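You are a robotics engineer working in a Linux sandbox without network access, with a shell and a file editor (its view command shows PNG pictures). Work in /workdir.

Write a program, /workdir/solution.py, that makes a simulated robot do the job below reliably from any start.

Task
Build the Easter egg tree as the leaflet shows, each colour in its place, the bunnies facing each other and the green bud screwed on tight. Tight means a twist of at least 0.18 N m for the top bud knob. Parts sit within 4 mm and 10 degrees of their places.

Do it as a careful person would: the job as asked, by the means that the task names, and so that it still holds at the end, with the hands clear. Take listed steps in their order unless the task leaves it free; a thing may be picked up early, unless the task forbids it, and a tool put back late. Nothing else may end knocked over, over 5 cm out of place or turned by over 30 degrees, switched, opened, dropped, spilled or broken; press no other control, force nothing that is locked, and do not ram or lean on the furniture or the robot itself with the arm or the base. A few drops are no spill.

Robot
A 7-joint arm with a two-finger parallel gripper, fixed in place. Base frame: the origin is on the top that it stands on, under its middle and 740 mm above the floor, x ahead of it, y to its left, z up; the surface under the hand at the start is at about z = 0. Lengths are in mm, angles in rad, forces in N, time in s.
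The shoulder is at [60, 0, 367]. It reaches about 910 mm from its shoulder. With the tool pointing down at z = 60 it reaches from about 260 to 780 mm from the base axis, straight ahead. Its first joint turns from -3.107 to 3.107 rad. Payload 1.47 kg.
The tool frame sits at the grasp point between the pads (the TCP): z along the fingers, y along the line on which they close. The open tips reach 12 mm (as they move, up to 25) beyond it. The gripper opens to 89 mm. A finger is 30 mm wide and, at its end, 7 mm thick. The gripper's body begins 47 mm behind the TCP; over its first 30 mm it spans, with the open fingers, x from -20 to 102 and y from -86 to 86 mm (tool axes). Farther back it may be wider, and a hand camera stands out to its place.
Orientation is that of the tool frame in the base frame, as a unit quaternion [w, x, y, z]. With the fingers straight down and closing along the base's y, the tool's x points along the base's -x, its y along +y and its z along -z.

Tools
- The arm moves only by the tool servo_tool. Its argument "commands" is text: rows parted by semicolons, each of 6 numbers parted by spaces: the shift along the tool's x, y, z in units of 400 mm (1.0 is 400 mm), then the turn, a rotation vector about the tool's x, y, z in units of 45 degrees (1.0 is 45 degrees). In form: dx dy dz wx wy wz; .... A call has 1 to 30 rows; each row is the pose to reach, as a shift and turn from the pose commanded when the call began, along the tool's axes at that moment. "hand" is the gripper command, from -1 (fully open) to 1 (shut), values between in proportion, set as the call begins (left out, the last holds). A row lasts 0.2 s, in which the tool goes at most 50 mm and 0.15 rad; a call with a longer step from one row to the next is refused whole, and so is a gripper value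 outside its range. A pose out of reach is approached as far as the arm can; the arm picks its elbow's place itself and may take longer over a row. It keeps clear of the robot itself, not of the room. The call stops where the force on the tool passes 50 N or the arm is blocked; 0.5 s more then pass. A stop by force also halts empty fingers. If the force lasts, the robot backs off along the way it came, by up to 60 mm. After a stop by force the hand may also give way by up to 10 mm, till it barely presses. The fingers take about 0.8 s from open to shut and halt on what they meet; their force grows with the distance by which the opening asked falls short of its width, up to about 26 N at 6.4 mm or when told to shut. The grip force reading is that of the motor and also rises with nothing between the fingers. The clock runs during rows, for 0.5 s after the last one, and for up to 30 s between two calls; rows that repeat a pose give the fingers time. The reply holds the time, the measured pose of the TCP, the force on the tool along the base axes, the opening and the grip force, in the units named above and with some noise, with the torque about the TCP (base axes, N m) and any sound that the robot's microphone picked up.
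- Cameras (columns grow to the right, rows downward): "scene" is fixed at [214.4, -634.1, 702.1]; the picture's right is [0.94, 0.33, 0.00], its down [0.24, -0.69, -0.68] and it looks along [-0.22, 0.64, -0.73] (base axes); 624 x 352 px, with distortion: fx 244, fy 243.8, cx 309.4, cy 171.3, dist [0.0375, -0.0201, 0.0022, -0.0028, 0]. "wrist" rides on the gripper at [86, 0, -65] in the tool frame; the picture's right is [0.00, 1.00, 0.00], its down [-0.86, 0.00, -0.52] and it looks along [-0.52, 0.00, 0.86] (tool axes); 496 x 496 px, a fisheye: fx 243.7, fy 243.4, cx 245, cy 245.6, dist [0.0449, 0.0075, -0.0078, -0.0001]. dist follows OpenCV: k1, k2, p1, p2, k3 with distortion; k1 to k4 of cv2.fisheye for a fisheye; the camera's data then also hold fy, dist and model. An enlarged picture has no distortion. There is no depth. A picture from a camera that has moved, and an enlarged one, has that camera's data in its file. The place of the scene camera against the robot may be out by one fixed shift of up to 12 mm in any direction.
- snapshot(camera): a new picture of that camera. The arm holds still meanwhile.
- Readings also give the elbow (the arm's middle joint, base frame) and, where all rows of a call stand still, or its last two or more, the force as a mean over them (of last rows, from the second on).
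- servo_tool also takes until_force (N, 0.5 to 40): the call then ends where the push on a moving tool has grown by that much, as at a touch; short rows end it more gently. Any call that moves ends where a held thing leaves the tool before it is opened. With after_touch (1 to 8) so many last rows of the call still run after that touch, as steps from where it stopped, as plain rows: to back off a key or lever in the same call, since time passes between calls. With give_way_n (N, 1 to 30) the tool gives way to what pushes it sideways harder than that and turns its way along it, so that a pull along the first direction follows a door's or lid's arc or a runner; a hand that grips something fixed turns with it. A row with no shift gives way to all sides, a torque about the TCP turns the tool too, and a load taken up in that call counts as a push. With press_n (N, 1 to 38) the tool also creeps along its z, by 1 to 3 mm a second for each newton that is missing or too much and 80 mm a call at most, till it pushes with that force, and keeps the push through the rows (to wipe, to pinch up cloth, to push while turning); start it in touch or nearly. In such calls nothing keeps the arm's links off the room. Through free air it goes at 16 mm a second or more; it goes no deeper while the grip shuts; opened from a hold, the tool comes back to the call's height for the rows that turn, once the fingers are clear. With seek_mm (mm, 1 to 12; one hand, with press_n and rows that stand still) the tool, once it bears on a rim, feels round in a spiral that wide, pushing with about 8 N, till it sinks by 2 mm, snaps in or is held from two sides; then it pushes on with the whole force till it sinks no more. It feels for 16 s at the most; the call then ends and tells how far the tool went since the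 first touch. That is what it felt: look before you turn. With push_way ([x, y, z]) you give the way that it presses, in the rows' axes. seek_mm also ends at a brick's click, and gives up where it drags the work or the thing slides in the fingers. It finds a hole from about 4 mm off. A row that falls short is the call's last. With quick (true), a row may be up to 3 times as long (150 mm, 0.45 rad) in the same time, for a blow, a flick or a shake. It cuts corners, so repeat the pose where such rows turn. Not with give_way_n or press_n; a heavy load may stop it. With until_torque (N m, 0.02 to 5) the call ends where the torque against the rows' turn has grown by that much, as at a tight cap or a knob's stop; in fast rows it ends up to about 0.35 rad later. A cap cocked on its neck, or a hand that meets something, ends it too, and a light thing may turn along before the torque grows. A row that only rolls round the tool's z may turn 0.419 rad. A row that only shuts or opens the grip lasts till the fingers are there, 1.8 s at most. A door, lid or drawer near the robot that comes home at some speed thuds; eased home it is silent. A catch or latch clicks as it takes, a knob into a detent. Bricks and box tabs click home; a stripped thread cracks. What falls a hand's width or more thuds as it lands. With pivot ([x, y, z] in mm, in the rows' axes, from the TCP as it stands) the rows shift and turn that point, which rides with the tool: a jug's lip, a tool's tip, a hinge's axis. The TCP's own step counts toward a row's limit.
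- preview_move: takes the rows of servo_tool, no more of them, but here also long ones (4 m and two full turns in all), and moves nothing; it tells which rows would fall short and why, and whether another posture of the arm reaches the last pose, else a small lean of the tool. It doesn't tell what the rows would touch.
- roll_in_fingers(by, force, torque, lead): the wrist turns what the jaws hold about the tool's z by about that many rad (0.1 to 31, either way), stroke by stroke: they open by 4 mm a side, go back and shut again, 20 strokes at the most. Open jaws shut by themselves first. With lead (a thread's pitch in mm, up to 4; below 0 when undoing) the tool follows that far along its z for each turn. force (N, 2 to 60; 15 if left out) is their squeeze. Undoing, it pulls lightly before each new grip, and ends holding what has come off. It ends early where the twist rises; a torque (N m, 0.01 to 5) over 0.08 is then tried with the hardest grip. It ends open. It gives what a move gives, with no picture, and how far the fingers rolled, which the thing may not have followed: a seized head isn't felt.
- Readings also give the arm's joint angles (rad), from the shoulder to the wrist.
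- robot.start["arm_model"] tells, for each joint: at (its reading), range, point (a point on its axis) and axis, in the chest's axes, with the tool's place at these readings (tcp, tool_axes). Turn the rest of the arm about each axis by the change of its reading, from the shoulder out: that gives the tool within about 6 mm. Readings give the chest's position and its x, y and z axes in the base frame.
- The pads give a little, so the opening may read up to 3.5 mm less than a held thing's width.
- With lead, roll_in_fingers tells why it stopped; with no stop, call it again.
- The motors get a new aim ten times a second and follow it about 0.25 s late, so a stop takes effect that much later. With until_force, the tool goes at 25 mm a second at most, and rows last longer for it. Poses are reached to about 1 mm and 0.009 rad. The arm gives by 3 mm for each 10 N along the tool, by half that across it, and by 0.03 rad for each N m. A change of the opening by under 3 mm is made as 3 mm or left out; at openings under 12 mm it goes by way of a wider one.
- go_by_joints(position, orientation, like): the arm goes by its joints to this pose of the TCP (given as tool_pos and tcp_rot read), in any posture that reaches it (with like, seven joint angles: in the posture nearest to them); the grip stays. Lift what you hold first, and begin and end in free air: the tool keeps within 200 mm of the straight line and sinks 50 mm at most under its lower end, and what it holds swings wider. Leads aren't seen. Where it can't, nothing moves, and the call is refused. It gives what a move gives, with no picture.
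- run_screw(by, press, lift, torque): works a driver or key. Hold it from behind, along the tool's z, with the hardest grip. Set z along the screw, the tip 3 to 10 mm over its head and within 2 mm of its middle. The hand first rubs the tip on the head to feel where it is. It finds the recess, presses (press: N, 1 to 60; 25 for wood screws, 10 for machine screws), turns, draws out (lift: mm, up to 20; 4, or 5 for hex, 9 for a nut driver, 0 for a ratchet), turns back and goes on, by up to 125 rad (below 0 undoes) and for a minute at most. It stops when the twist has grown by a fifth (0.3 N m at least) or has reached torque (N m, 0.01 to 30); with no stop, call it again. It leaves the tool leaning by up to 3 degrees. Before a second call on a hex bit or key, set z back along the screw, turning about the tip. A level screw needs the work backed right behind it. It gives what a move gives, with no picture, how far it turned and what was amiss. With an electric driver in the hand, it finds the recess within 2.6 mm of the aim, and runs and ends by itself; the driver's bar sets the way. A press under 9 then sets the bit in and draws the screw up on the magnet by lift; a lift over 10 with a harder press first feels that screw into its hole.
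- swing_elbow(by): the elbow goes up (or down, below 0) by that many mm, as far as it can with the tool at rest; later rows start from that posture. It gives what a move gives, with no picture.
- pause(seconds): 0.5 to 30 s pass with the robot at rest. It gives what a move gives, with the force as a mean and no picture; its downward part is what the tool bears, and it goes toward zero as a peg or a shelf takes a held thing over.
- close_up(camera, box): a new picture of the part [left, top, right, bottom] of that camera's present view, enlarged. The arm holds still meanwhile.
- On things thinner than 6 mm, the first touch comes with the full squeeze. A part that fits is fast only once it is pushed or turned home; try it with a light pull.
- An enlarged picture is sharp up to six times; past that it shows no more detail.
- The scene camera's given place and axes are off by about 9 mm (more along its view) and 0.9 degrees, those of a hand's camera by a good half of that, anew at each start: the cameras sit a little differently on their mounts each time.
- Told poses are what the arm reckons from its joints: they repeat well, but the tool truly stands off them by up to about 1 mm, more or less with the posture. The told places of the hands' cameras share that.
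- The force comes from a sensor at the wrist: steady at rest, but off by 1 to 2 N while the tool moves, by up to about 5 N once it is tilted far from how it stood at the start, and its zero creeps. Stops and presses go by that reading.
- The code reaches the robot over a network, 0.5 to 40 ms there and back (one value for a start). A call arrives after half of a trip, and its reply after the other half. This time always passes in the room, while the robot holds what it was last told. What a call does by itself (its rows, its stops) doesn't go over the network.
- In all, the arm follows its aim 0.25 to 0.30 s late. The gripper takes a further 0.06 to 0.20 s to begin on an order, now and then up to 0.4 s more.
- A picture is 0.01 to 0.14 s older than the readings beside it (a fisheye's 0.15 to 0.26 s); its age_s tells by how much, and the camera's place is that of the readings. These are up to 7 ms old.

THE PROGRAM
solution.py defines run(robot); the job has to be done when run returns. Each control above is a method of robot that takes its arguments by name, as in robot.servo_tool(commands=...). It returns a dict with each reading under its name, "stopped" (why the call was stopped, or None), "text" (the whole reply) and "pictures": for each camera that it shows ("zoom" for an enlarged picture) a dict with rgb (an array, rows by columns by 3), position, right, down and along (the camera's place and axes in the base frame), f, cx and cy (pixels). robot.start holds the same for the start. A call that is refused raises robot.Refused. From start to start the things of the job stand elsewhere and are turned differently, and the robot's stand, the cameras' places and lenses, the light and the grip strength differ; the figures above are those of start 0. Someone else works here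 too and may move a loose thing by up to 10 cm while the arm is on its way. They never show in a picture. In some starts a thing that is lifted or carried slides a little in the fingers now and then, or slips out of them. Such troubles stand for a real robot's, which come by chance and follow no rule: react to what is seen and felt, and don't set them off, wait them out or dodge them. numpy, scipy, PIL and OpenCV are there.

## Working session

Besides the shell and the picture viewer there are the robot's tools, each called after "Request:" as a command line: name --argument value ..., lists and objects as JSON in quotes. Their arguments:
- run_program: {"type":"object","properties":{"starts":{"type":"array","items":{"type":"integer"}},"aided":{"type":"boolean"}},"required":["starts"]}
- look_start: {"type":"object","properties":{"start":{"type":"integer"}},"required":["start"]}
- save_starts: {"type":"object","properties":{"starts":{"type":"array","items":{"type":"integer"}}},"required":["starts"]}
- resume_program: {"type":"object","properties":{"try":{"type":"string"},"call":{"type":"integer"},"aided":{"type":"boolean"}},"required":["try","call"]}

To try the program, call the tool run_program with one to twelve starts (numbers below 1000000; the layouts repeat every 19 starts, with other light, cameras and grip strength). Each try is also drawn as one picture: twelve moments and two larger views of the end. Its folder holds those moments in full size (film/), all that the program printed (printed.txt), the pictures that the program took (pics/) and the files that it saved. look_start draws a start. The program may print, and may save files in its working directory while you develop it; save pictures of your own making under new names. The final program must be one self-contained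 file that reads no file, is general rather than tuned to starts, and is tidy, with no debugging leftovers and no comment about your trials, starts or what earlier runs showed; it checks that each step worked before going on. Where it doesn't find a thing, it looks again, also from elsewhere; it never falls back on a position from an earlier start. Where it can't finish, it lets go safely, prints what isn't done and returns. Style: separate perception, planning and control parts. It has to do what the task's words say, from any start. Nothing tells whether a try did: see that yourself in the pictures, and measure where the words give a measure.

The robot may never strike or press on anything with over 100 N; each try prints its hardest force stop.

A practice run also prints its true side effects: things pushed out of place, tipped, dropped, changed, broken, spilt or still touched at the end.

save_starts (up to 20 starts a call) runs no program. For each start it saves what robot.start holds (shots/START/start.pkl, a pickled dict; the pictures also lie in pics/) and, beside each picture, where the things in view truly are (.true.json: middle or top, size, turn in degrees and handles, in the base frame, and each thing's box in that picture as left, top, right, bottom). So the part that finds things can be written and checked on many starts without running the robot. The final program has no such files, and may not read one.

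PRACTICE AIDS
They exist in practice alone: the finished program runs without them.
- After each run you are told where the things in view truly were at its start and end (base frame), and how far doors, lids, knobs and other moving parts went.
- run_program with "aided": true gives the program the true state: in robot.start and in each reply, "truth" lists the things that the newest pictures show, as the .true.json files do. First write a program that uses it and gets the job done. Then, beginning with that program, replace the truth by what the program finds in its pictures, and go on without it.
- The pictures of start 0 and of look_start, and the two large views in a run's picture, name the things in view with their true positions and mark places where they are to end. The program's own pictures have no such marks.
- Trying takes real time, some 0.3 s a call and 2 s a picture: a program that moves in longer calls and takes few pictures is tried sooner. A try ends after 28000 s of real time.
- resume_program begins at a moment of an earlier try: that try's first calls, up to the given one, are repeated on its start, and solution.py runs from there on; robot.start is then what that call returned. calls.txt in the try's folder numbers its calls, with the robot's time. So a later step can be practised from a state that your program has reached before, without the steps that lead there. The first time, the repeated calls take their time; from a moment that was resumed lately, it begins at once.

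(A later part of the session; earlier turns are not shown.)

```bash
cd /workdir; ls; wc -l src/*; cat src/a_geometry.py src/b_kit.py
```

```text
dev
pics
runs
shots
solution.py
src
start0
tmp
   174 src/a_geometry.py
   189 src/b_kit.py
   740 src/c_perception.py
   694 src/d_planning.py
   239 src/e_control.py
   441 src/f_job.py
  2477 total
"""Builds the Easter egg tree with one arm and the camera on its hand.

Sections: geometry, the kit, perception, planning, control, and the job itself.
Lengths are in mm and angles in degrees unless a name says otherwise; poses are 4 x 4 matrices.
"""
import contextlib
import functools
import itertools
from dataclasses import dataclass, field

import cv2
import numpy as np
from scipy.spatial.transform import Rotation

# ======================================================================================
# Geometry
# ======================================================================================

inv = np.linalg.inv
norm = np.linalg.norm


def pose(position=(0, 0, 0), rotation=None):
    matrix = np.eye(4)
    matrix[:3, 3] = position
    if rotation is not None:
        matrix[:3, :3] = rotation
    return matrix


def shift(x=0.0, y=0.0, z=0.0):
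    return pose((x, y, z))


def turn(axis, angle):
    i, j = {"x": (1, 2), "y": (2, 0), "z": (0, 1)}[axis]
    matrix = np.eye(4)
    matrix[i, i] = matrix[j, j] = np.cos(np.radians(angle))
    matrix[j, i] = np.sin(np.radians(angle))
    matrix[i, j] = -matrix[j, i]
    return matrix


def from_vector(v):
    """The pose for a shift and a rotation vector (rad)."""
    return pose(v[:3], Rotation.from_rotvec(v[3:]).as_matrix())


def to_vector(matrix):
    return np.r_[matrix[:3, 3], Rotation.from_matrix(matrix[:3, :3]).as_rotvec()]


def apply(matrix, points):
    return np.asarray(points, float) @ matrix[:3, :3].T + matrix[:3, 3]


def unit(v):
    return v / (norm(v, axis=-1, keepdims=True) + 1e-12)


def wrap(angle):
    return (angle + 180) % 360 - 180


def heading(v):
    return np.degrees(np.arctan2(v[1], v[0]))


def alike(a, b):
    """Whether two poses are about the same."""
    change = to_vector(inv(a) @ b)
    return norm(change[:3]) < 10 and np.degrees(norm(change[3:])) < 10


def circle(radius, centre=(0, 0), n=32):
    a = np.arange(n) * 2 * np.pi / n
    return np.c_[np.cos(a), np.sin(a)] * radius + centre


def rectangle(length, width, centre=(0, 0), corner=0.0):
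    signs = np.array([[1, 1], [-1, 1], [-1, -1], [1, -1]])
    corners = signs * [length / 2 - corner, width / 2 - corner] + centre
    if not corner:
        return corners
    arcs = (np.arange(4)[:, None] + np.linspace(0, 1, 7)) * np.pi / 2
    return (corners[:, None] + corner * np.dstack([np.cos(arcs), np.sin(arcs)])).reshape(-1, 2)


def ellipse(x, y, a, b, angle=0.0):
    return circle(1, n=28) * [a, b] @ turn("z", angle)[:2, :2].T + [x, y]


class Solid:
    """A convex piece of one colour, lofted through rings of equally many points; true to within tolerance."""

    def __init__(self, rings, colour=None, tolerance=0.12):
        rings = np.asarray(rings, float)
        count, n, _ = rings.shape
        self.colour, self.tolerance = colour, tolerance
        self.points = points = rings.reshape(-1, 3)
        self.centre = points.mean(0)
        self.radius = norm(points - self.centre, axis=1).max()
        ring, i = np.mgrid[:count, :n]
        this, after, before = ring * n + i, ring * n + (i + 1) % n, ring * n + (i - 1) % n
        sides = np.cross(points[after[1:]] - points[this[:-1]], points[this[1:]] - points[after[:-1]])
        cap = np.cross(rings[0], np.roll(rings[0], 1, 0)).sum(0)
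        normals = unit(np.r_[sides.reshape(-1, 3), [cap, cap]])
        anchors = np.r_[points[this[:-1].ravel()], rings[[0, -1], 0]]
        self.normals = normals * np.sign(((anchors - self.centre) * normals).sum(1))[:, None]
        self.offsets = (self.normals * anchors).sum(1)
        bottom, top = (count - 1) * n, (count - 1) * n + 1
        below, above = np.where(ring == 0, bottom, this - n), np.where(ring == count - 1, top, this)
        self.edges = np.r_[np.c_[this.ravel(), after.ravel()], np.c_[this[:-1].ravel(), this[1:].ravel()]]
        self.faces = np.r_[np.c_[below.ravel(), above.ravel()], np.c_[this[:-1].ravel(), before[:-1].ravel()]]

    def outline(self, eye):
        """The ends of the edges that bound the solid as it is seen from eye."""
        front = (self.normals @ eye > self.offsets)[self.faces]
        return self.points[self.edges[front[:, 0] != front[:, 1]]]

    def hides(self, eye, points, margin):
        """Which of the points lie in or behind the solid, grown by margin."""
        rays, to_centre = points - eye, self.centre - eye
        along = np.clip(rays @ to_centre / (rays * rays).sum(1), 0, 1)
        near = norm(along[:, None] * rays - to_centre, axis=1) < self.radius + 2 * margin
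        if near.any():
            rate = rays[near] @ self.normals.T + 1e-9
            crossing = (self.offsets + margin - self.normals @ eye) / rate
            near[near] = np.where(rate < 0, crossing, 0).max(1) < np.where(rate > 0, crossing, 1).min(1).clip(max=1)
        return near


class Rim:
    """The edge of an opening that is darker than the face round it; it faces +z, or -z with side -1."""

    colour, tolerance, dark = None, 0.12, True

    def __init__(self, polygon, z, side=1):
        self.points = np.c_[polygon, np.full(len(polygon), z)]
        self.centre, self.side = self.points.mean(0), side

    def outline(self, eye):
        seen = self.side * unit(eye - self.centre)[2] > 0.15
        return np.stack([self.points, np.roll(self.points, 1, 0)], 1)[: len(self.points) * seen]


class Bore:
    """A round hole right through a part, along z: its near edge shows, and its far edge where one can look through."""

    colour, tolerance, dark = None, 0.12, False

    def __init__(self, radius, low, high):
        self.radius, self.rims = radius, [Rim(circle(radius), high), Rim(circle(radius), low, -1)]
        self.centre = np.array([0, 0, (low + high) / 2])

    def outline(self, eye):
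        near, far = self.rims if eye[2] > self.centre[2] else self.rims[::-1]
        ends, far_ends = near.outline(eye), np.stack([far.points, np.roll(far.points, 1, 0)], 1)
        if not len(ends):
            return ends
        in_mouth = eye + (far_ends - eye) * (near.centre[2] - eye[2]) / (far.centre[2] - eye[2])
        return np.r_[ends, far_ends[(norm(in_mouth[..., :2], axis=2) < self.radius - 0.5).all(1)]]


def prism(polygon, low, high, colour=None, bevel=0.0, frame=np.eye(4), tolerance=0.12):
    """A polygon drawn out along the z of frame, with bevelled edges if asked for."""
    middle, half = (polygon.max(0) + polygon.min(0)) / 2, np.ptp(polygon, axis=0) / 2
    levels = [(low, bevel), (low + bevel, 0), (high - bevel, 0), (high, bevel)] if bevel else [(low, 0), (high, 0)]
    rings = [np.c_[middle + (polygon - middle) * (1 - inset / half), np.full(len(polygon), z)] for z, inset in levels]
    return Solid(apply(frame, rings), colour, tolerance)


def lathe(profile, colour=None, centre=(0, 0), n=32, tolerance=0.12):
    return Solid([np.c_[circle(r, centre, n), np.full(n, z)] for r, z in profile], colour, tolerance)


# ======================================================================================
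# The kit, the leaflet's plan and the shape of the robot
# ======================================================================================

UPRIGHT = np.eye(4)
SIDEWAYS = turn("x", 90)  # draws a polygon in x and z out along y

STAND_TOP, POST_TOP, STUD_TOP = 22.0, 180.0, 194.0
POST, POST_WIDTH = (0.0, 20.0), 12.0
SLOT_X, RECESS_X, FRONT_ROW_Y = 90.0, 43.0, -34.0
SOCKET_DEPTH = 8.0
BRANCH_THICKNESS, PEG_TOP = 12.0, 23.0
ROCKING = 2.5  # how far a branch tips to either side on the post till the bud clamps it
THREAD_LEAD, THREAD_LENGTH = 1.25, 8.0
PLACE_TOLERANCE, ANGLE_TOLERANCE, TIGHT_TORQUE = 4.0, 10.0, 0.18


@dataclass(eq=False)
class Block:
    """An upright box with rounded corners, in its own frame: what the planner keeps clear of."""

    frame: np.ndarray
    half: np.ndarray
    corner: float = 0.0


def block(length, width, low, high, centre=(0, 0), corner=0.0):
    return Block(shift(*centre, (low + high) / 2), np.array([length, width, high - low]) / 2, corner)


def column(radius, low, high, centre=(0, 0)):
    return block(2 * radius, 2 * radius, low, high, centre, radius)


@dataclass(eq=False)
class Kind:
    """A kind of thing. Its frame has the origin under its middle, and z up as it stands."""

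    name: str
    colour: str
    solids: list
    blocks: list = field(default_factory=list)
    rims: list = field(default_factory=list)
    period: int = 0  # the turn about z after which it is the same again; 0 if it is round
    lying: list = field(default_factory=list)  # the turns that lay it down in its other ways of resting

    def __post_init__(self):
        self.points = np.vstack([solid.points for solid in self.solids])
        self.centre = (self.points.max(0) + self.points.min(0)) / 2
        self.radius = norm(self.points - self.centre, axis=1).max()

    def resting(self, attitude):
        """The pose in which it rests in that attitude on z = 0, with its middle over the origin."""
        x, y, _ = apply(attitude, self.centre)
        return shift(-x, -y, -apply(attitude, self.points)[:, 2].min()) @ attitude


def egg_kind(colour):
    t = np.linspace(np.arccos(1 - 3.65 / 22.63), np.pi - 0.08, 18)
    z = -np.cos(t)
    profile = np.c_[16.1 * np.sin(t) * (1 - 0.14 * z - 0.02 * z * z), (z + 1) * 22.63 - 3.65]
    return Kind(colour + " egg", colour, [lathe(profile, colour)],
                [column(16.2, 0, 31), column(11, 31, 41.5)], lying=[turn("y", 98)])


def sleeve_kind(name, height):
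    wall = lathe([(12.5, 0), (14, 1.5), (14, height - 1.5), (12.5, height)], "brown")
    return Kind(name, "brown", [wall], [column(14, 0, height)], [Bore(9, 1.5, height - 1.5)], lying=[turn("y", 90)])


def branch_kind(name, length, pegs):
    places = [(side * x, 0) for x in pegs for side in (-1, 1)]
    peg = [(3, BRANCH_THICKNESS), (3, PEG_TOP - 1.2), (2, PEG_TOP)]
    solids = [prism(rectangle(length, 28, corner=12), 0, BRANCH_THICKNESS, "white", bevel=0.6)]
    solids += [lathe(peg, "timber", place, 12) for place in places]
    blocks = [block(length, 28, 0, BRANCH_THICKNESS, corner=12)] + [column(3, 0, PEG_TOP, place) for place in places]
    rims = [Rim(rectangle(12.6, 12.6), BRANCH_THICKNESS), Rim(rectangle(12.6, 12.6), 0, -1)]
    return Kind(name, "white", solids, blocks, rims, period=180, lying=[turn("x", 90), turn("x", 137.5)])


def bunny_kind(colour):
    pieces = [(rectangle(30, 14, (0, 7)), 7), (ellipse(-1.7, 25.7, 19.1, 16.4), 7), (ellipse(12.4, 42.5, 12.5, 9.4), 7),
              (ellipse(-20.25, 19.9, 5.4, 5.4), 4.75), (ellipse(3.25, 60.5, 3.8, 13.1, 20), 4.75),
              (ellipse(11.1, 62.7, 3.3, 12.6, -1), 4.75)]
    solids = [prism(polygon, -half, half, colour, 1.1, SIDEWAYS, 0.25) for polygon, half in pieces]
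    blocks = [block(30, 14, 0, 14), block(51, 14, 12, 52), block(20, 10, 52, 76, (4.5, 0))]
    lying = [turn("x", 90), turn("x", -90), turn("y", 76.8), turn("y", -60.3), turn("y", -114.8)]
    return Kind(colour + " bunny", colour, solids, blocks, period=360, lying=lying)


EGGS = {colour: egg_kind(colour) for colour in ("blue", "pink", "yellow", "purple")}
SHORT_SLEEVE, LONG_SLEEVE = sleeve_kind("short sleeve", 22), sleeve_kind("long sleeve", 50)
LONG_BRANCH = branch_kind("long branch", 250, (60, 108))
MEDIUM_BRANCH = branch_kind("medium branch", 176, (70,))
SHORT_BRANCH = branch_kind("short branch", 144, (56,))
BRANCHES = (LONG_BRANCH, MEDIUM_BRANCH, SHORT_BRANCH)
WHITE_BUNNY, BROWN_BUNNY = bunny_kind("white"), bunny_kind("brown")
TULIP = Kind(
    "tulip", "clay",
    [lathe([(11.9, 0), (12.73, 0.86), (13.66, 21.3)], "clay"), lathe([(16.1, 21.3), (16.1, 26)], "clay"),
     lathe([(2, 26), (2, 43)], None, n=8),
     lathe([(2.5, 43), (8.1, 47), (9.1, 53), (6.6, 61)], "red", n=12, tolerance=1)],
    [column(14, 0, 22), column(16, 22, 27), column(9, 27, 61)], lying=[turn("y", 81.5), turn("y", 103)])
BUD = Kind(
    "bud", "leaf",
    [lathe([(13, 0), (14, 1), (14, 16)], "leaf"),
     lathe([(14, 16), (15.6, 22), (15.6, 32), (11, 41.4), (1.5, 52.2)], "leaf")],
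    [column(15.6, 0, 40), column(10, 40, 52)], [Rim(circle(4), 0.5, -1)], lying=[turn("y", 88)])
STAND = Kind(
    "stand", "green",
    [prism(rectangle(259.6, 119.6, corner=20), 2, STAND_TOP, "green", bevel=0.3),
     prism(rectangle(POST_WIDTH, POST_WIDTH, POST, 0.9), STAND_TOP, POST_TOP, "timber"),
     lathe([(4, POST_TOP), (4, STUD_TOP - 1), (3, STUD_TOP)], "white", POST, 16)],
    [block(260, 120, 0, STAND_TOP, corner=4), block(POST_WIDTH, POST_WIDTH, 0, POST_TOP, POST), column(4, 0, STUD_TOP, POST)],
    [Rim(polygon, STAND_TOP) for side in (-1, 1) for polygon in
     (rectangle(32, 16.1, (side * SLOT_X, FRONT_ROW_Y)), circle(14.05, (side * RECESS_X, FRONT_ROW_Y)))],
    period=360)


LEAFLET_FACE = shift(0, -103, 0) @ turn("x", -26.4)
LEAFLET = Kind(
    "leaflet", "white",
    [prism(rectangle(420, 2), 0, 297, "white", frame=LEAFLET_FACE), prism(rectangle(420, 190, (0, -8)), 0, 2, "white")],
    [Block(LEAFLET_FACE @ shift(0, 50, 148), np.array([215, 55, 154])), block(430, 120, 0, 272, (0, 80))], period=360)

FIRST_AXIS, POLE = np.array([60.0, 0.0, 0.0]), (-110.0, 170.0)
ROBOT_BASE = Kind(
    "robot base", "dark",
    [prism(rectangle(277, 348, (0.5, 44)), 72, 100), lathe([(114, 0), (114, 72)], None, n=24),
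     lathe([(66, 100), (52, 420)], None, FIRST_AXIS[:2], 16), lathe([(45, 100), (30, 420)], None, POLE, 12)],
    [block(275, 346, 72, 100, (0.5, 44)), column(112, 0, 72), column(64, 100, 112, FIRST_AXIS[:2]),
     column(48, 100, 420, FIRST_AXIS[:2]), column(40, 100, 900, POLE)])

CAMERA_MOUNT = pose((86.3, 0, -64.5), np.array([[0, 1, 0], [-0.8559, 0, -0.5172], [-0.5172, 0, 0.8559]]).T)
WIDEST_GAP = 88.8


def fingertip(gap):
    """How far the fingertips reach beyond the tool's origin."""
    return np.sqrt(55**2 - (gap / 2 - 9) ** 2) - 29.7


def fingers_kind(gap):
    """The fingers as the camera sees them; the links and the housing, without colour, only hide things."""
    tip, solids = fingertip(gap), []
    for side in (-1, 1):
        inner, frame = gap / 2, turn("x", -90) if side > 0 else turn("z", 180) @ turn("x", -90)
        solids += [prism(rectangle(29.2, 37.3, (0, 19.6 - tip), 2.6), inner, inner + 2, "dark", frame=frame),
                   prism(rectangle(32.2, 40, (0, 20 - tip), 3.7), inner + 2, inner + 6.95, "dark", frame=frame),
                   prism(rectangle(34, 26, (0, 33 - tip)), inner + 2, inner + 14, frame=frame),
                   prism(rectangle(44, 50, (0, 60 - tip)), inner - 2, inner + 50, frame=frame)]
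    solids.append(prism(rectangle(56, 130, (4, 0)), -70, -44))
    return Kind("fingers", "dark", solids)


@dataclass(eq=False)
class Step:
    """One part of the leaflet: its place in the stand's frame, how far it slides in, and the step that it rests on."""

    kind: Kind
    seat: np.ndarray
    depth: float
    support: "Step" = None

    @property
    def on_post(self):
        return np.allclose(self.seat[:2, 3], POST)


def leaflet_steps():
    steps = [Step(TULIP, shift(side * RECESS_X, FRONT_ROW_Y, STAND_TOP - SOCKET_DEPTH), SOCKET_DEPTH) for side in (-1, 1)]
    steps += [Step(kind, shift(side * SLOT_X, FRONT_ROW_Y, STAND_TOP - SOCKET_DEPTH) @ turn("z", 90 + 90 * side), SOCKET_DEPTH)
              for kind, side in ((WHITE_BUNNY, -1), (BROWN_BUNNY, 1))]
    height = STAND_TOP
    tiers = [(SHORT_SLEEVE, LONG_BRANCH, 0, {"pink": 60, "blue": 108}),
             (LONG_SLEEVE, MEDIUM_BRANCH, 90, {"yellow": 70}), (LONG_SLEEVE, SHORT_BRANCH, 0, {"purple": 56})]
    for sleeve, kind, angle, eggs in tiers:
        steps.append(Step(sleeve, shift(*POST, height), STUD_TOP - height))
        height += np.ptp(sleeve.points[:, 2])
        branch = Step(kind, shift(*POST, height) @ turn("z", angle), STUD_TOP - height)
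        steps.append(branch)
        height += BRANCH_THICKNESS
        if kind is SHORT_BRANCH:
            steps.append(Step(BUD, shift(*POST, height), STUD_TOP - height))
        steps += [Step(EGGS[colour], branch.seat @ shift(side * x, 0, BRANCH_THICKNESS), PEG_TOP - BRANCH_THICKNESS, branch)
                  for colour, x in eggs.items() for side in (-1, 1)]
    return steps
```

```bash
cd /workdir; cat src/c_perception.py
```

```text
# ======================================================================================
# Perception
# ======================================================================================

# Each colour: log(R/G) and log(B/G) against the table's wood, their spread, and the range of its log brightness.
COLOURS = {
    "wood": (0.0, 0.0, 0.035, -1.3, 0.6), "timber": (0.15, -0.18, 0.035, -0.7, 0.4),
    "brown": (0.24, -0.17, 0.06, -2.0, -0.4), "clay": (0.44, -0.18, 0.06, -1.3, 0.2),
    "red": (1.05, 0.2, 0.17, -1.6, 0.2), "white": (-0.1, 0.21, 0.04, -0.7, 1.0),
    "green": (-0.38, -0.24, 0.06, -1.4, 0.4), "leaf": (-0.66, -0.3, 0.08, -1.8, 0.2),
    "blue": (-0.54, 0.5, 0.11, -1.2, 0.6), "purple": (0.1, 0.7, 0.1, -1.2, 0.6),
    "pink": (0.36, 0.37, 0.08, -1.0, 0.6), "yellow": (0.02, -0.75, 0.12, -1.2, 0.5),
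    "dark": (-0.08, 0.15, 0.1, -5.0, -1.2), "glossy brown": (0.15, 0.0, 0.035, -1.3, -0.45),
}
COLOUR_INDEX = {name: i for i, name in enumerate(COLOURS)}
COLOUR_TABLE = np.array(list(COLOURS.values()), np.float32).T
MOUNT_SPREAD = [6, 6, 6, 0.5, 0.5, 0.5]
LOOKALIKES = {"brown": ["glossy brown", "timber"], "timber": ["brown"], "clay": ["red"], "green": ["leaf"], "leaf": ["green"]}


@dataclass(eq=False)
class Thing:
    """A thing of some kind at a pose: in the base frame, or in the tool's frame if it is in the hand."""

    kind: Kind
    pose: np.ndarray
    in_hand: bool = False

    @property
    def centre(self):
        return apply(self.pose, self.kind.centre)

    @property
    def upright(self):
        return self.pose[2, 2] > 0.9


def log_colour(rgb):
    logs = np.log(np.maximum(rgb, 0) + 3)
    return logs[..., 0] - logs[..., 1], logs[..., 2] - logs[..., 1], logs.mean(-1)


def wood_colour(views):
    """The log colour of the table in these views, or None where too little of it shows."""
    u, v, light = log_colour(np.concatenate([view.image[::3, ::3].reshape(-1, 3) for view in views]))
    wood = (u > 0.02) & (u < 0.25) & (v < -0.16) & (v > -0.42) & (light > 4.1)
    return np.array([np.median(channel[wood]) for channel in (u, v, light)]) if wood.mean() > 0.04 else None


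class Camera:
    """What is known of the hand camera: the error of its mount and the colour of the table's wood."""

    def __init__(self):
        self.error, self.calibrated = np.eye(4), False
        self.wood = np.array([0.13, -0.27, 4.8])

    @property
    def mount(self):
        return CAMERA_MOUNT @ self.error


class View:
    """A picture of the hand camera, with the pose of the hand that took it, its fingers and what they held."""

    def __init__(self, camera, picture, gap, held=None):
        self.camera, self.picture, self.gap = camera, picture, gap
        self.hand = [Thing(fingers_kind(gap), UPRIGHT, True)] + ([held] if held else [])
        left, _, right = np.linalg.svd(np.c_[picture["right"], picture["down"], picture["along"]])
        self.tool = pose(picture["position"], left @ right) @ inv(CAMERA_MOUNT)
        self.place = tuple(np.round(np.asarray(picture["position"]) / 2))
        self.size, self.wide = np.array(picture["rgb"].shape[1::-1]), picture.get("model") == "fisheye"
        wood = wood_colour([self])
        self.wood_light = camera.wood[2] if wood is None else wood[2]

    @property
    @functools.lru_cache(maxsize=6)
    def image(self):
        return cv2.GaussianBlur(self.picture["rgb"].astype(np.float32), (0, 0), 0.7)

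    def sees(self, thing):
        """The pose of a thing in the camera's frame."""
        return inv(self.camera.mount if thing.in_hand else self.tool @ self.camera.mount) @ thing.pose

    def pixels(self, points):
        return project(self.picture, points)

    def contains(self, pixels, border):
        inside = ((pixels > border) & (pixels < self.size - 1 - border)).all(-1)
        if self.wide:
            inside &= norm(pixels - self.size / 2, axis=-1) < 0.53 * self.size[0]
        return inside

    def shares(self, rgb):
        """For each pixel, how likely each of the colours is."""
        u, v, light = (channel[..., None] for channel in log_colour(rgb))
        mean_u, mean_v, spread, darkest, brightest = COLOUR_TABLE
        variance = spread**2 + (1.5 * np.exp(-light)) ** 2
        light = light - np.float32(self.wood_light)
        u, v = u - np.float32(self.camera.wood[0]), v - np.float32(self.camera.wood[1])
        misfit = np.sqrt(((u - mean_u) ** 2 + (v - mean_v) ** 2) / (variance + 0.05**2)
                         + (light - np.clip(light, darkest, brightest)) ** 2 / 0.2**2)
        likelihood = np.exp(-2.5 * (misfit - misfit.min(-1, keepdims=True)))
        return likelihood / likelihood.sum(-1, keepdims=True)

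    def colours(self):
        """For each of the colours, a picture of how likely it is, as bytes."""
        strips = [np.round(255 * self.shares(strip)).astype(np.uint8) for strip in np.array_split(self.image, 32)]
        return np.concatenate(strips).transpose(2, 0, 1).copy()

    def share(self, names):
        """How likely each pixel is to show one of these colours."""
        return self.colours[[COLOUR_INDEX[name] for name in names]].sum(0, np.float32) / np.float32(255)


def project(picture, points):
    """The pixels of points that are given in the camera's frame."""
    if picture.get("model") == "fisheye":
        off_axis = np.hypot(points[..., 0], points[..., 1]) + 1e-9
        angle = np.arctan2(off_axis, points[..., 2]).clip(max=1.5)
        plane = points[..., :2] * (angle * np.polyval([*picture["dist"][3::-1], 1], angle**2) / off_axis)[..., None]
    else:
        plane = points[..., :2] / np.maximum(points[..., 2:], 1.0)
    return plane * [picture["f"], picture.get("fy", picture["f"])] + [picture["cx"], picture["cy"]]


def share_of(shares, colour):
    """The share of a colour and of those that pass for it; in the shade, brown and leaf green look just dark."""
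    names = [colour, *LOOKALIKES.get(colour, [])] + ["dark"] * (colour in ("brown", "leaf"))
    return sum(shares[..., COLOUR_INDEX[name]] for name in names)


def sample(image, pixels, how=cv2.INTER_LINEAR):
    pixels = pixels.astype(np.float32)
    return cv2.remap(image, pixels[..., 0], pixels[..., 1], how, borderMode=cv2.BORDER_REPLICATE)


def hidden(view, points, things, margin):
    """Which points, given in the camera's frame, one of the things covers."""
    covered = np.zeros(len(points), bool)
    directions = unit(points)
    for thing in things:
        frame = view.sees(thing)
        centre = apply(frame, thing.kind.centre)
        near = ~covered & (norm(np.cross(directions, centre), axis=1) < thing.kind.radius + 2 * margin)
        if near.any():
            back = inv(frame)
            local = apply(back, points[near])
            covered[near] = np.any([solid.hides(back[:3, 3], local, margin) for solid in thing.kind.solids], 0)
    return covered


# ---- Fitting models to the edges in pictures ----------------------------------------------------


class Guess:
    """A thing whose pose is to be fitted. spread: how far it may be off along and about the axes of frame."""

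    def __init__(self, thing, spread, frame=None, views=None):
        self.thing, self.first, self.views = thing, thing.pose, views
        self.frame = pose(thing.centre) if frame is None else frame
        self.spread = np.r_[spread[:3], np.radians(spread[3:])]
        self.tally = {}  # for each view: how many points of its outline lie on edges, and of how many

    def support(self, views=None):
        """The share of its outline that lies on edges of the pictures."""
        good, sought = np.sum([(0, 0)] + [self.tally.get(view, (0, 0)) for view in views or self.tally], 0)
        return good / max(sought, 15)

    def move(self, change):
        self.thing.pose = self.frame @ from_vector(change) @ inv(self.frame) @ self.first


def outline_samples(view, thing, others, spacing):
    """Points on the visible outline of a thing: (piece, points in its frame, pixels, outward normals)."""
    frame = view.sees(thing)
    eye = inv(frame)[:3, 3]
    for piece in [solid for solid in thing.kind.solids if solid.colour] + thing.kind.rims:
        ends = piece.outline(eye)
        ends = ends[(apply(frame, ends)[..., 2] > 15).all(1)]
        if not len(ends):
            continue
        lengths = norm(np.diff(view.pixels(apply(frame, ends)), axis=1)[:, 0], axis=1).clip(1e-6, 3000)
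        total = np.cumsum(lengths)
        at = np.arange(spacing / 2, total[-1], spacing)
        edge = np.searchsorted(total, at)
        way = ends[edge, 1] - ends[edge, 0]
        points = ends[edge, 1] - ((total[edge] - at) / lengths[edge])[:, None] * way
        pixels = view.pixels(apply(frame, points))
        keep = view.contains(pixels, 8)
        for solid in thing.kind.solids:
            if solid is not piece and isinstance(piece, Solid) and keep.any():
                keep[keep] = ~solid.hides(eye, points[keep], 0.25)
        if keep.any():
            keep[keep] = ~hidden(view, apply(frame, points[keep]), others, 0.6)
        if keep.any():
            points, pixels, way = points[keep], pixels[keep], unit(way[keep])
            normals = unit(view.pixels(apply(frame, points + 0.1 * way)) - pixels)[:, ::-1] * [1, -1]
            inward = view.pixels(apply(frame, points + 0.1 * unit(piece.centre - points))) - pixels
            yield piece, points, pixels, -normals * np.sign((normals * inward).sum(1))[:, None]


def find_edges(view, piece, pixels, normals, reach):
    """Along each normal, the offset to the edge where the colour of a piece, or an opening, ends."""
    steps = np.arange(-np.ceil(reach.max()) - 4, np.ceil(reach.max()) + 4.1, 0.5)
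    lines = pixels[:, None] + steps[:, None] * normals[:, None]
    across = 1.5 * (normals[:, ::-1] * [1, -1])[:, None]
    profile = sum(sample(view.image, lines + k * across, cv2.INTER_CUBIC) for k in (-1, 0, 1)) / 3
    slope = profile[:, 10:-6] - profile[:, 6:-10]
    strength = norm(slope, axis=2)
    contrast = strength / (profile[:, 8:-8].mean(2) + 25)
    if piece.colour:
        shares = view.shares(profile)
        fits = np.max([(share[:, :-16] + share[:, 4:-12] - share[:, 12:-4] - share[:, 16:]) / 2
                       for share in (share_of(shares, piece.colour), -0.7 * shares[..., COLOUR_INDEX["wood"]])], 0)
        fits = np.maximum(fits, 0.3 * (contrast > 0.2))
    else:
        fits = np.where(slope.sum(2) > 0, 1.0, 1.0 - piece.dark)
    steps = steps[8:-8]
    usable = (fits > 0.25) & (contrast > 0.05) & (abs(steps) <= reach[:, None])
    usable[:, 1:-1] &= (strength[:, 1:-1] >= strength[:, :-2]) & (strength[:, 1:-1] > strength[:, 2:])
    usable[:, [0, -1]] = False
    score = usable * fits * np.sqrt(contrast) * np.exp(-((steps / reach[:, None]) ** 2))
    row, best = np.arange(len(pixels)), score.argmax(1).clip(1, len(steps) - 2)
    left, peak, right = (strength[row, best + k] for k in (-1, 0, 1))
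    return steps[best] + 0.25 * (left - right) / np.minimum(left - 2 * peak + right, -1e-6), usable[row, best]


def pixel_rates(view, points, normals):
    """How far the pixels go along their normals for each mm that the points go along the camera's axes."""
    here = view.pixels(points)
    return np.stack([((view.pixels(points + 0.01 * axis) - here) * normals).sum(1) / 0.01 for axis in np.eye(3)], 1)


def match_outline(view, thing, others, reach):
    """The outline's points, the edges found for them within reach (mm), and how many were looked for."""
    found, sought = [], 0
    for piece, points, pixels, normals in outline_samples(view, thing, others, 6):
        scale = norm(pixel_rates(view, apply(view.sees(thing), points), normals), axis=1)
        offsets, ok = find_edges(view, piece, pixels, normals, (max(reach, 2 * piece.tolerance) * scale).clip(2.5, 45))
        found.append(np.c_[points, pixels + offsets[:, None] * normals, normals, np.full(len(ok), piece.tolerance)][ok])
        sought += len(points)
    return np.vstack(found) if found else np.zeros((0, 8)), sought


def fit(guesses, views, around=(), reaches=(4, 2, 1, 0.6), mount_spread=None):
    """Moves the guessed things, and the camera's mount if it has a spread, till outlines lie on edges.

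    Each place from which pictures were taken may be a little off as well, as the arm's told poses are.
    """
    camera, first_error = views[0].camera, views[0].camera.error
    places = sorted({view.place for view in views})
    arm_spread = np.r_[[0.25] * 3, np.radians([0.05] * 3)] * (1 if len(places) > 1 else 1e-3)
    spreads = [guess.spread for guess in guesses] + [arm_spread] * len(places)
    spreads.append(np.full(6, 1e-7) if mount_spread is None else np.r_[mount_spread[:3], np.radians(mount_spread[3:])])
    prior = 1 / np.concatenate(spreads) ** 2
    state = np.zeros((len(spreads), 6))
    for reach in reaches:
        matches = []
        for (g, guess), view in itertools.product(enumerate(guesses), views):
            if guess.views is None or view in guess.views:
                others = [thing for thing in (*around, *view.hand) if thing is not guess.thing]
                place = len(guesses) + places.index(view.place)
                matches.append((g, place, view, *match_outline(view, guess.thing, others, reach)))
        for _ in range(4):
            curvature, gradient = np.diag(prior), prior * state.ravel()
            for g, place, view, found, sought in matches:
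                guesses[g].tally[view] = 0, sought
                if not len(found):
                    continue
                thing = guesses[g].thing
                frame = view.sees(thing) if thing.in_hand else from_vector(state[place]) @ view.sees(thing)
                points = apply(frame, found[:, :3])
                rates = pixel_rates(view, points, found[:, 5:7])
                scale = norm(rates, axis=1)
                misses = ((view.pixels(points) - found[:, 3:5]) * found[:, 5:7]).sum(1) / scale
                rates /= scale[:, None]
                noise = np.hypot(0.4 / scale, found[:, 7])
                guesses[g].tally[view] = (abs(misses) < 3 * noise).sum(), sought
                noise = np.maximum(noise, reach / 4)
                weights = min(1, 60 / sought) / (noise**2 + misses**2)
                to_guess = inv(guesses[g].frame) @ thing.pose @ inv(frame)
                turned = rates @ to_guess[:3, :3].T
                jacobian = np.zeros((len(points), len(spreads), 6))
                jacobian[:, g] = np.c_[turned, np.cross(apply(to_guess, points) - state[g, :3], turned)]
                jacobian[:, -1] = -np.c_[rates, np.cross(points, rates)]
                jacobian[:, place] = 0 if thing.in_hand else -jacobian[:, -1]
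                jacobian = jacobian.reshape(len(points), -1)
                curvature = curvature + jacobian.T @ (weights[:, None] * jacobian)
                gradient = gradient + jacobian.T @ (weights * misses)
            state -= np.linalg.solve(curvature, gradient).reshape(-1, 6)
            for guess, change in zip(guesses, state):
< truncated lines 295-469 >
...s = sums + np.array([share, each.read(each.view.image.mean(2), pixels)[0]]), weights + telling
    share, light = sums / weights.clip(1)
    before = (share > 0.7) & (norm(grid - [350, 0, 0], axis=2) < 230)
    if before.sum() < 200:
        return None
    wood = (share > 0.7) & (light > 0.68 * np.median(light[before]))
    _, labels = cv2.connectedComponents(cv2.morphologyEx(wood.astype(np.uint8), cv2.MORPH_OPEN, np.ones((5, 5), np.uint8)))
    in_reach = (grid[..., 0] > 0) & (norm(grid - FIRST_AXIS, axis=2) < 500)
    points = grid[np.isin(labels, labels[in_reach]) & (labels > 0)]
    angle = cv2.minAreaRect(points[:, :2].astype(np.float32))[2]
    bounds = {a: np.percentile(apply(turn("z", -a), points)[:, :2], [0.5, 99.5], axis=0)
              for a in angle + np.arange(-4, 4.1, 0.5)}
    angle = min(bounds, key=lambda a: np.ptp(bounds[a], axis=0).prod())
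    return Table(turn("z", angle) @ shift(*bounds[angle].mean(0)), np.ptp(bounds[angle], axis=0) / 2 + 4)


def find_large(evidence, kind):
    """The stand or the leaflet, roughly: the best match on the largest patches of its colour."""
    found = [match for centre, radius in blobs(evidence, kind.colour)[:2] if radius > 50
             for match in matches(evidence, kind, (*centre, 0), 100, 5)[:1]]
    best = max(found, key=lambda match: match.area, default=None)
    if best is None or best.fill < 0.3:
        return None
    return Thing(kind, matches(evidence, kind, (*best.pose[:2, 3], 0), 20, 3)[0].pose)


def find_parts(evidence, kinds, floor, confirm):
    """Loose parts of the listed kinds: again and again the match that explains most, if the edges bear it out.

    floor gives the height of the ground at a place; confirm fits a thing to the edges and returns its support.
    """
    found = []
    for colour in dict.fromkeys(kind.colour for kind in sorted(kinds, key=lambda kind: -kind.radius)):
        wanted, tried = [kind for kind in kinds if kind.colour == colour], {}
        while wanted:
            options = []
            for (centre, radius), kind in itertools.product(blobs(evidence, colour), dict.fromkeys(wanted)):
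                key = (kind, *np.round([*centre, radius]))
                if key not in tried and radius > 0.25 * kind.radius:
                    play = min(100, 15 + max(0, radius - 0.8 * kind.radius) + max(0, kind.radius - radius) * 0.6)
                    cell = 2.5 if max(play, kind.radius) > 60 else 1.5
                    tried[key] = [match for match in matches(evidence, kind, (*centre, floor(centre)), play, cell)
                                  if match.fill > 0.22 and match.area > 110]
                options += [key] if tried.get(key) else []
            if not options:
                break
            key = max(options, key=lambda key: tried[key][0].area)
            rivals = [(match.area, Thing(match.kind, match.pose)) for match in tried[key]
                      if match.area > 0.7 * tried[key][0].area]
            rivals = [(confirm(thing), area * (1 if thing.upright else 0.85), thing) for area, thing in rivals]
            support, _, thing = max(rivals, key=lambda rival: rival[0] * rival[1])
            tried[key] = []
            if support > 0.5:
                found.append(thing)
                wanted.remove(thing.kind)
                for each in evidence:
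                    each.cover(thing, 1)
                tried = {key: value for key, value in tried.items()
                         if norm(np.array(key[1:3]) - thing.centre[:2]) > key[3] + thing.kind.radius}
    return found


# ---- The scene ----------------------------------------------------------------------------------


def presence(view, thing, others):
    """The share of a thing's visible bulk that shows its colour; None if too little of it is in view."""
    solids = [solid for solid in thing.kind.solids if solid.colour == thing.kind.colour]
    points = np.vstack([solid.centre + scale * (solid.points[::3] - solid.centre) for solid in solids for scale in (0.3, 0.7)])
    points = apply(view.sees(thing), points)
    pixels = view.pixels(points)
    seen = view.contains(pixels, 2) & (points[:, 2] > 10)
    seen[seen] = ~hidden(view, points[seen], [*others, *view.hand], 1.0)
    if seen.mean() < 0.15:
        return None
    return share_of(view.shares(sample(view.image, pixels[seen][None])), thing.kind.colour).mean()


def levelled(thing):
    """The pose of a lying round part, turned about its own axis so that its y is level."""
    if thing.upright or thing.kind.period:
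        return thing.pose
    axis = thing.pose[:3, 2]
    side = unit(np.cross([0, 0, 1], axis))
    return pose(thing.pose[:3, 3], np.c_[np.cross(side, axis), side, axis])


class Scene:
    """Where everything is believed to be: the loose parts, and for each step that is done its part."""

    def __init__(self):
        self.base = Thing(ROBOT_BASE, UPRIGHT)
        self.table = self.leaflet = self.stand = None
        self.loose, self.built = [], {}

    def fixtures(self):
        return [thing for thing in (self.leaflet, self.stand, *self.built.values()) if thing]

    def things(self, without=None):
        return [thing for thing in self.fixtures() + self.loose if thing is not without]

    def occluders(self):
        return [self.base, *self.things()]

    def seat(self, step):
        if step.support:
            return self.built[step.support].pose @ inv(step.support.seat) @ step.seat
        return self.stand.pose @ step.seat

    def floor(self, place):
        """The height of what a loose part at that place rests on."""
        x, y, _ = apply(inv(self.stand.pose), (*place, 0))
        return STAND_TOP if abs(x) < 125 and abs(y) < 55 else 0.0

    def move_stand(self, frame):
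        """Gives the stand a new pose and takes the built parts along."""
        for thing in self.built.values():
            thing.pose = frame @ inv(self.stand.pose) @ thing.pose
        self.stand = Thing(STAND, frame)

    def find_fixtures(self, views):
        """Finds the table, the leaflet and the stand in views of the whole workplace; returns whether it did."""
        camera, wide = views[0].camera, [view for view in views if view.wide]
        self.table = self.table if camera.calibrated else find_table([Evidence(view, [self.base]) for view in wide])
        evidence = [Evidence(view, [self.base], self.table) for view in wide]
        self.leaflet = find_large(evidence, LEAFLET) or self.leaflet
        if camera.calibrated and self.track_stand(views, 4) > 0.65:
            return True
        stand = find_large(evidence, STAND)
        if not (self.table and stand and self.leaflet):
            return False
        options, first_error = [], camera.error
        for angle in (0, 180):
            guess, camera.error = Guess(Thing(STAND, stand.pose @ turn("z", angle)), [8, 8, 1, 0.1, 0.1, 3]), first_error
            fit([guess], views, [self.base], (12, 8, 5, 3, 2), None if camera.calibrated else MOUNT_SPREAD)
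            options.append((guess.support(), guess.thing.pose, camera.error))
        support, frame, camera.error = max(options, key=lambda option: option[0])
        if support > 0.45:
            self.move_stand(frame)
        return support > 0.45

    def calibrate(self, stand_views, finger_views):
        """Finds the error of the camera's mount from how it sees the stand and the fingers."""
        guesses = [Guess(view.hand[0], [0.3, 0.1, 0.3, 0.2, 0.2, 0.2], views=[view]) for view in finger_views]
        guesses.append(Guess(self.stand, [8, 8, 1, 0.1, 0.1, 3], views=stand_views))
        fit(guesses, stand_views + finger_views, self.occluders(), (8, 5, 3, 2, 1, 0.6), MOUNT_SPREAD)
        return min(guesses[-1].support([view]) for view in stand_views) > 0.5

    def find_loose(self, views, kinds):
        """Finds the parts of these kinds that lie about; returns the patches (centre, radius) that call for a closer look."""
        fit([Guess(self.leaflet, [15, 15, 0.5, 0.1, 0.1, 4])], [view for view in views if view.wide],
            [self.base, self.stand], (20, 10, 5, 3))
        evidence = [Evidence(view, [self.base, *self.fixtures()], self.table) for view in views]

        def confirm(part):
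            sharpest = [each.view for each in sorted(evidence, key=lambda each: -each.sharpness(part.centre))[:5]]
            support = self.locate(part, sharpest, 4).support()
            if 0.2 < support < 0.6:
                leaning = Guess(Thing(part.kind, part.pose), [5, 5, 8, 8, 8, 5])
                fit([leaning], sharpest, self.occluders(), (10, 6, 4, 2, 1.2, 0.7))
                if leaning.support() - 0.15 > support:
                    support, part.pose = leaning.support() - 0.15, levelled(leaning.thing)
            return support

        self.loose = []
        self.loose = find_parts(evidence, kinds, self.floor, confirm)
        patches = [(part.centre, part.kind.radius) for part in self.loose if not part.upright and part.kind is not BUD]
        for kind in dict.fromkeys(kinds):
            if kinds.count(kind) > [part.kind for part in self.loose].count(kind):
                patches += [(np.array([*centre, 15]), kind.radius) for centre, _ in blobs(evidence, kind.colour)[:2]]
        return patches

    def locate(self, part, views, reach):
        """Fits a loose part that is at most about reach off."""
        lean, spin = (0.2, 5 if part.kind.period else 0.01) if part.upright else (3, 5)
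        guess = Guess(part, [reach, reach, 1 if part.upright else 1.5, lean, lean, spin])
        fit([guess], views, self.occluders(), [r for r in (6, 4, 2) if r <= reach] + [1.2, 0.7])
        part.pose = levelled(part)
        return guess

    def track_stand(self, views, reach):
        """Fits the stand anew; returns its support."""
        frame = self.stand.pose
        guess = Guess(Thing(STAND, frame), [reach, reach, 0.5, 0.08, 0.08, reach / 2], frame @ shift(*POST, 80))
        fit([guess], views, [self.base, *self.things(self.stand)], [r for r in (5, 3) if r <= 1.5 * reach] + [1.5, 0.7])
        if guess.support() > 0.4:
            self.move_stand(guess.thing.pose)
        return guess.support()

    def track_branch(self, step, views):
        """Fits a built branch, which may have tipped to either side on the post; returns its support."""
        branch, options = self.built[step], []
        seat = self.seat(step)
        level = seat @ turn("z", heading((inv(seat) @ branch.pose)[:2, 0])) @ shift(0, 0, BRANCH_THICKNESS / 2)
        for angle in (0, -ROCKING, ROCKING):
            self.place_branch(step, level @ turn("y", angle) @ shift(0, 0, -BRANCH_THICKNESS / 2))
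            guess = Guess(branch, [0.6, 0.6, 0.7, 0.8, 0.8, 2], level)
            fit([guess], views, self.occluders(), (4, 2, 1.2, 0.7))
            options.append((guess.support(), branch.pose))
        support, frame = max(options, key=lambda option: option[0])
        self.place_branch(step, frame)
        return support

    def place_branch(self, step, frame):
        """Gives a built branch a new pose and takes its eggs along."""
        self.built[step].pose = frame
        for other, egg in self.built.items():
            if other.support is step:
                egg.pose = self.seat(other)

    def track_held(self, held, views, play):
        """Fits the part in the hand within play; it counts as having slid only if that fits clearly better."""
        tool, first = views[-1].tool, held.pose
        level = pose((0, 0, fingertip(views[-1].gap) - 12), tool[:3, :3].T) @ turn("z", heading(tool[:3, 1]) - 90)

        def attempt(spread, reaches, handicap, slide=UPRIGHT):
            held.pose = level @ slide @ inv(level) @ first
            guess = Guess(held, spread, level)
            fit([guess], views, self.occluders(), reaches)
            return guess.support() - handicap, held.pose

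        options = [attempt(play * np.array([1, 0.7, 1, 2, 2, 1.5]), (1.2, 0.7), 0),
                   attempt([1, 0.3, 4, 1, 5, 0.6], (6, 3, 1.5, 0.7), 0.1)]
        if max(support for support, _ in options) < 0.6:
            options += [attempt([1.5, 0.3, 3, 1, 6, 0.6], (4, 2, 1.2, 0.7), 0.13, shift(0, 0, -drop) @ turn("y", angle))
                        for drop in (0, 5, 10) for angle in (-25, -12, 0, 12, 25)]
            options += [attempt([3, 2, 3, 5, 5, 5], (6, 4, 2, 1.2, 0.7), 0.18, turn(axis, angle))
                        for axis in "xz" for angle in (-8, 8)]
        support, frame = max(options, key=lambda option: option[0])
        held.pose = frame if support > 0.4 else first
        return support

    def sits(self, step, views):
        """Whether the views show a built part at its place; None if they show too little of that place.

        It counts as out of place only if another pose fits clearly better.
        """
        seat, others = self.seat(step), [self.base, *self.things(self.built[step])]
        part = Thing(step.kind, seat)
        shares = [share for view in views if (share := presence(view, part, others)) is not None]
        if not shares or np.median(shares) < 0.35:
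            return False if shares else None
        options = []
        for play, reaches, handicap in ((0.2, (2, 0.8), 0), (1, (6, 3, 1.5, 0.8), 0.2)):
            guess = Guess(Thing(step.kind, seat), play * np.array([1.5, 1.5, 3, 2.5, 2.5, 2.5 if step.kind.period else 0.01]))
            fit([guess], views, others, reaches)
            options.append((guess.support() - handicap, guess.thing))
        support, part = max(options, key=lambda option: option[0])
        if support < 0.3:
            return None
        miss = part.centre - apply(seat, part.kind.centre)
        if step.support:
            play = norm(step.seat[:2, 3] - POST) * np.radians(ROCKING)
            miss[2] = max(0, abs((inv(self.stand.pose @ step.seat) @ part.pose)[2, 3]) - play)
        return bool(norm(miss) < PLACE_TOLERANCE and np.degrees(norm(to_vector(inv(seat) @ part.pose)[3:])) < ANGLE_TOLERANCE)

    def doubts(self, views):
        """The built steps that the views do not show as done. What is on the post is proved by the part on top."""
        for step in self.built:
            if step.kind in BRANCHES:
                self.track_branch(step, views)
        topmost = [step for step in self.built if step.on_post][-1:]
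        return [step for step in self.built if (not step.on_post or step in topmost) and self.sits(step, views) is False]

    def intruded(self, view, place):
        """Whether the view shows colours near a place that no known thing accounts for."""
        evidence = Evidence(view, [], self.table)
        for thing in self.occluders():
            evidence.cover(thing, 9)
        bare = view.share(("wood", "timber", "dark"))
        strange, _ = evidence.read(1 - bare, evidence.pixels(ground_grid((*place[:2], 10), 45, 2)))
        return cv2.erode((strange > 0.7).astype(np.uint8), np.ones((6, 6), np.uint8), borderValue=0).any()
```

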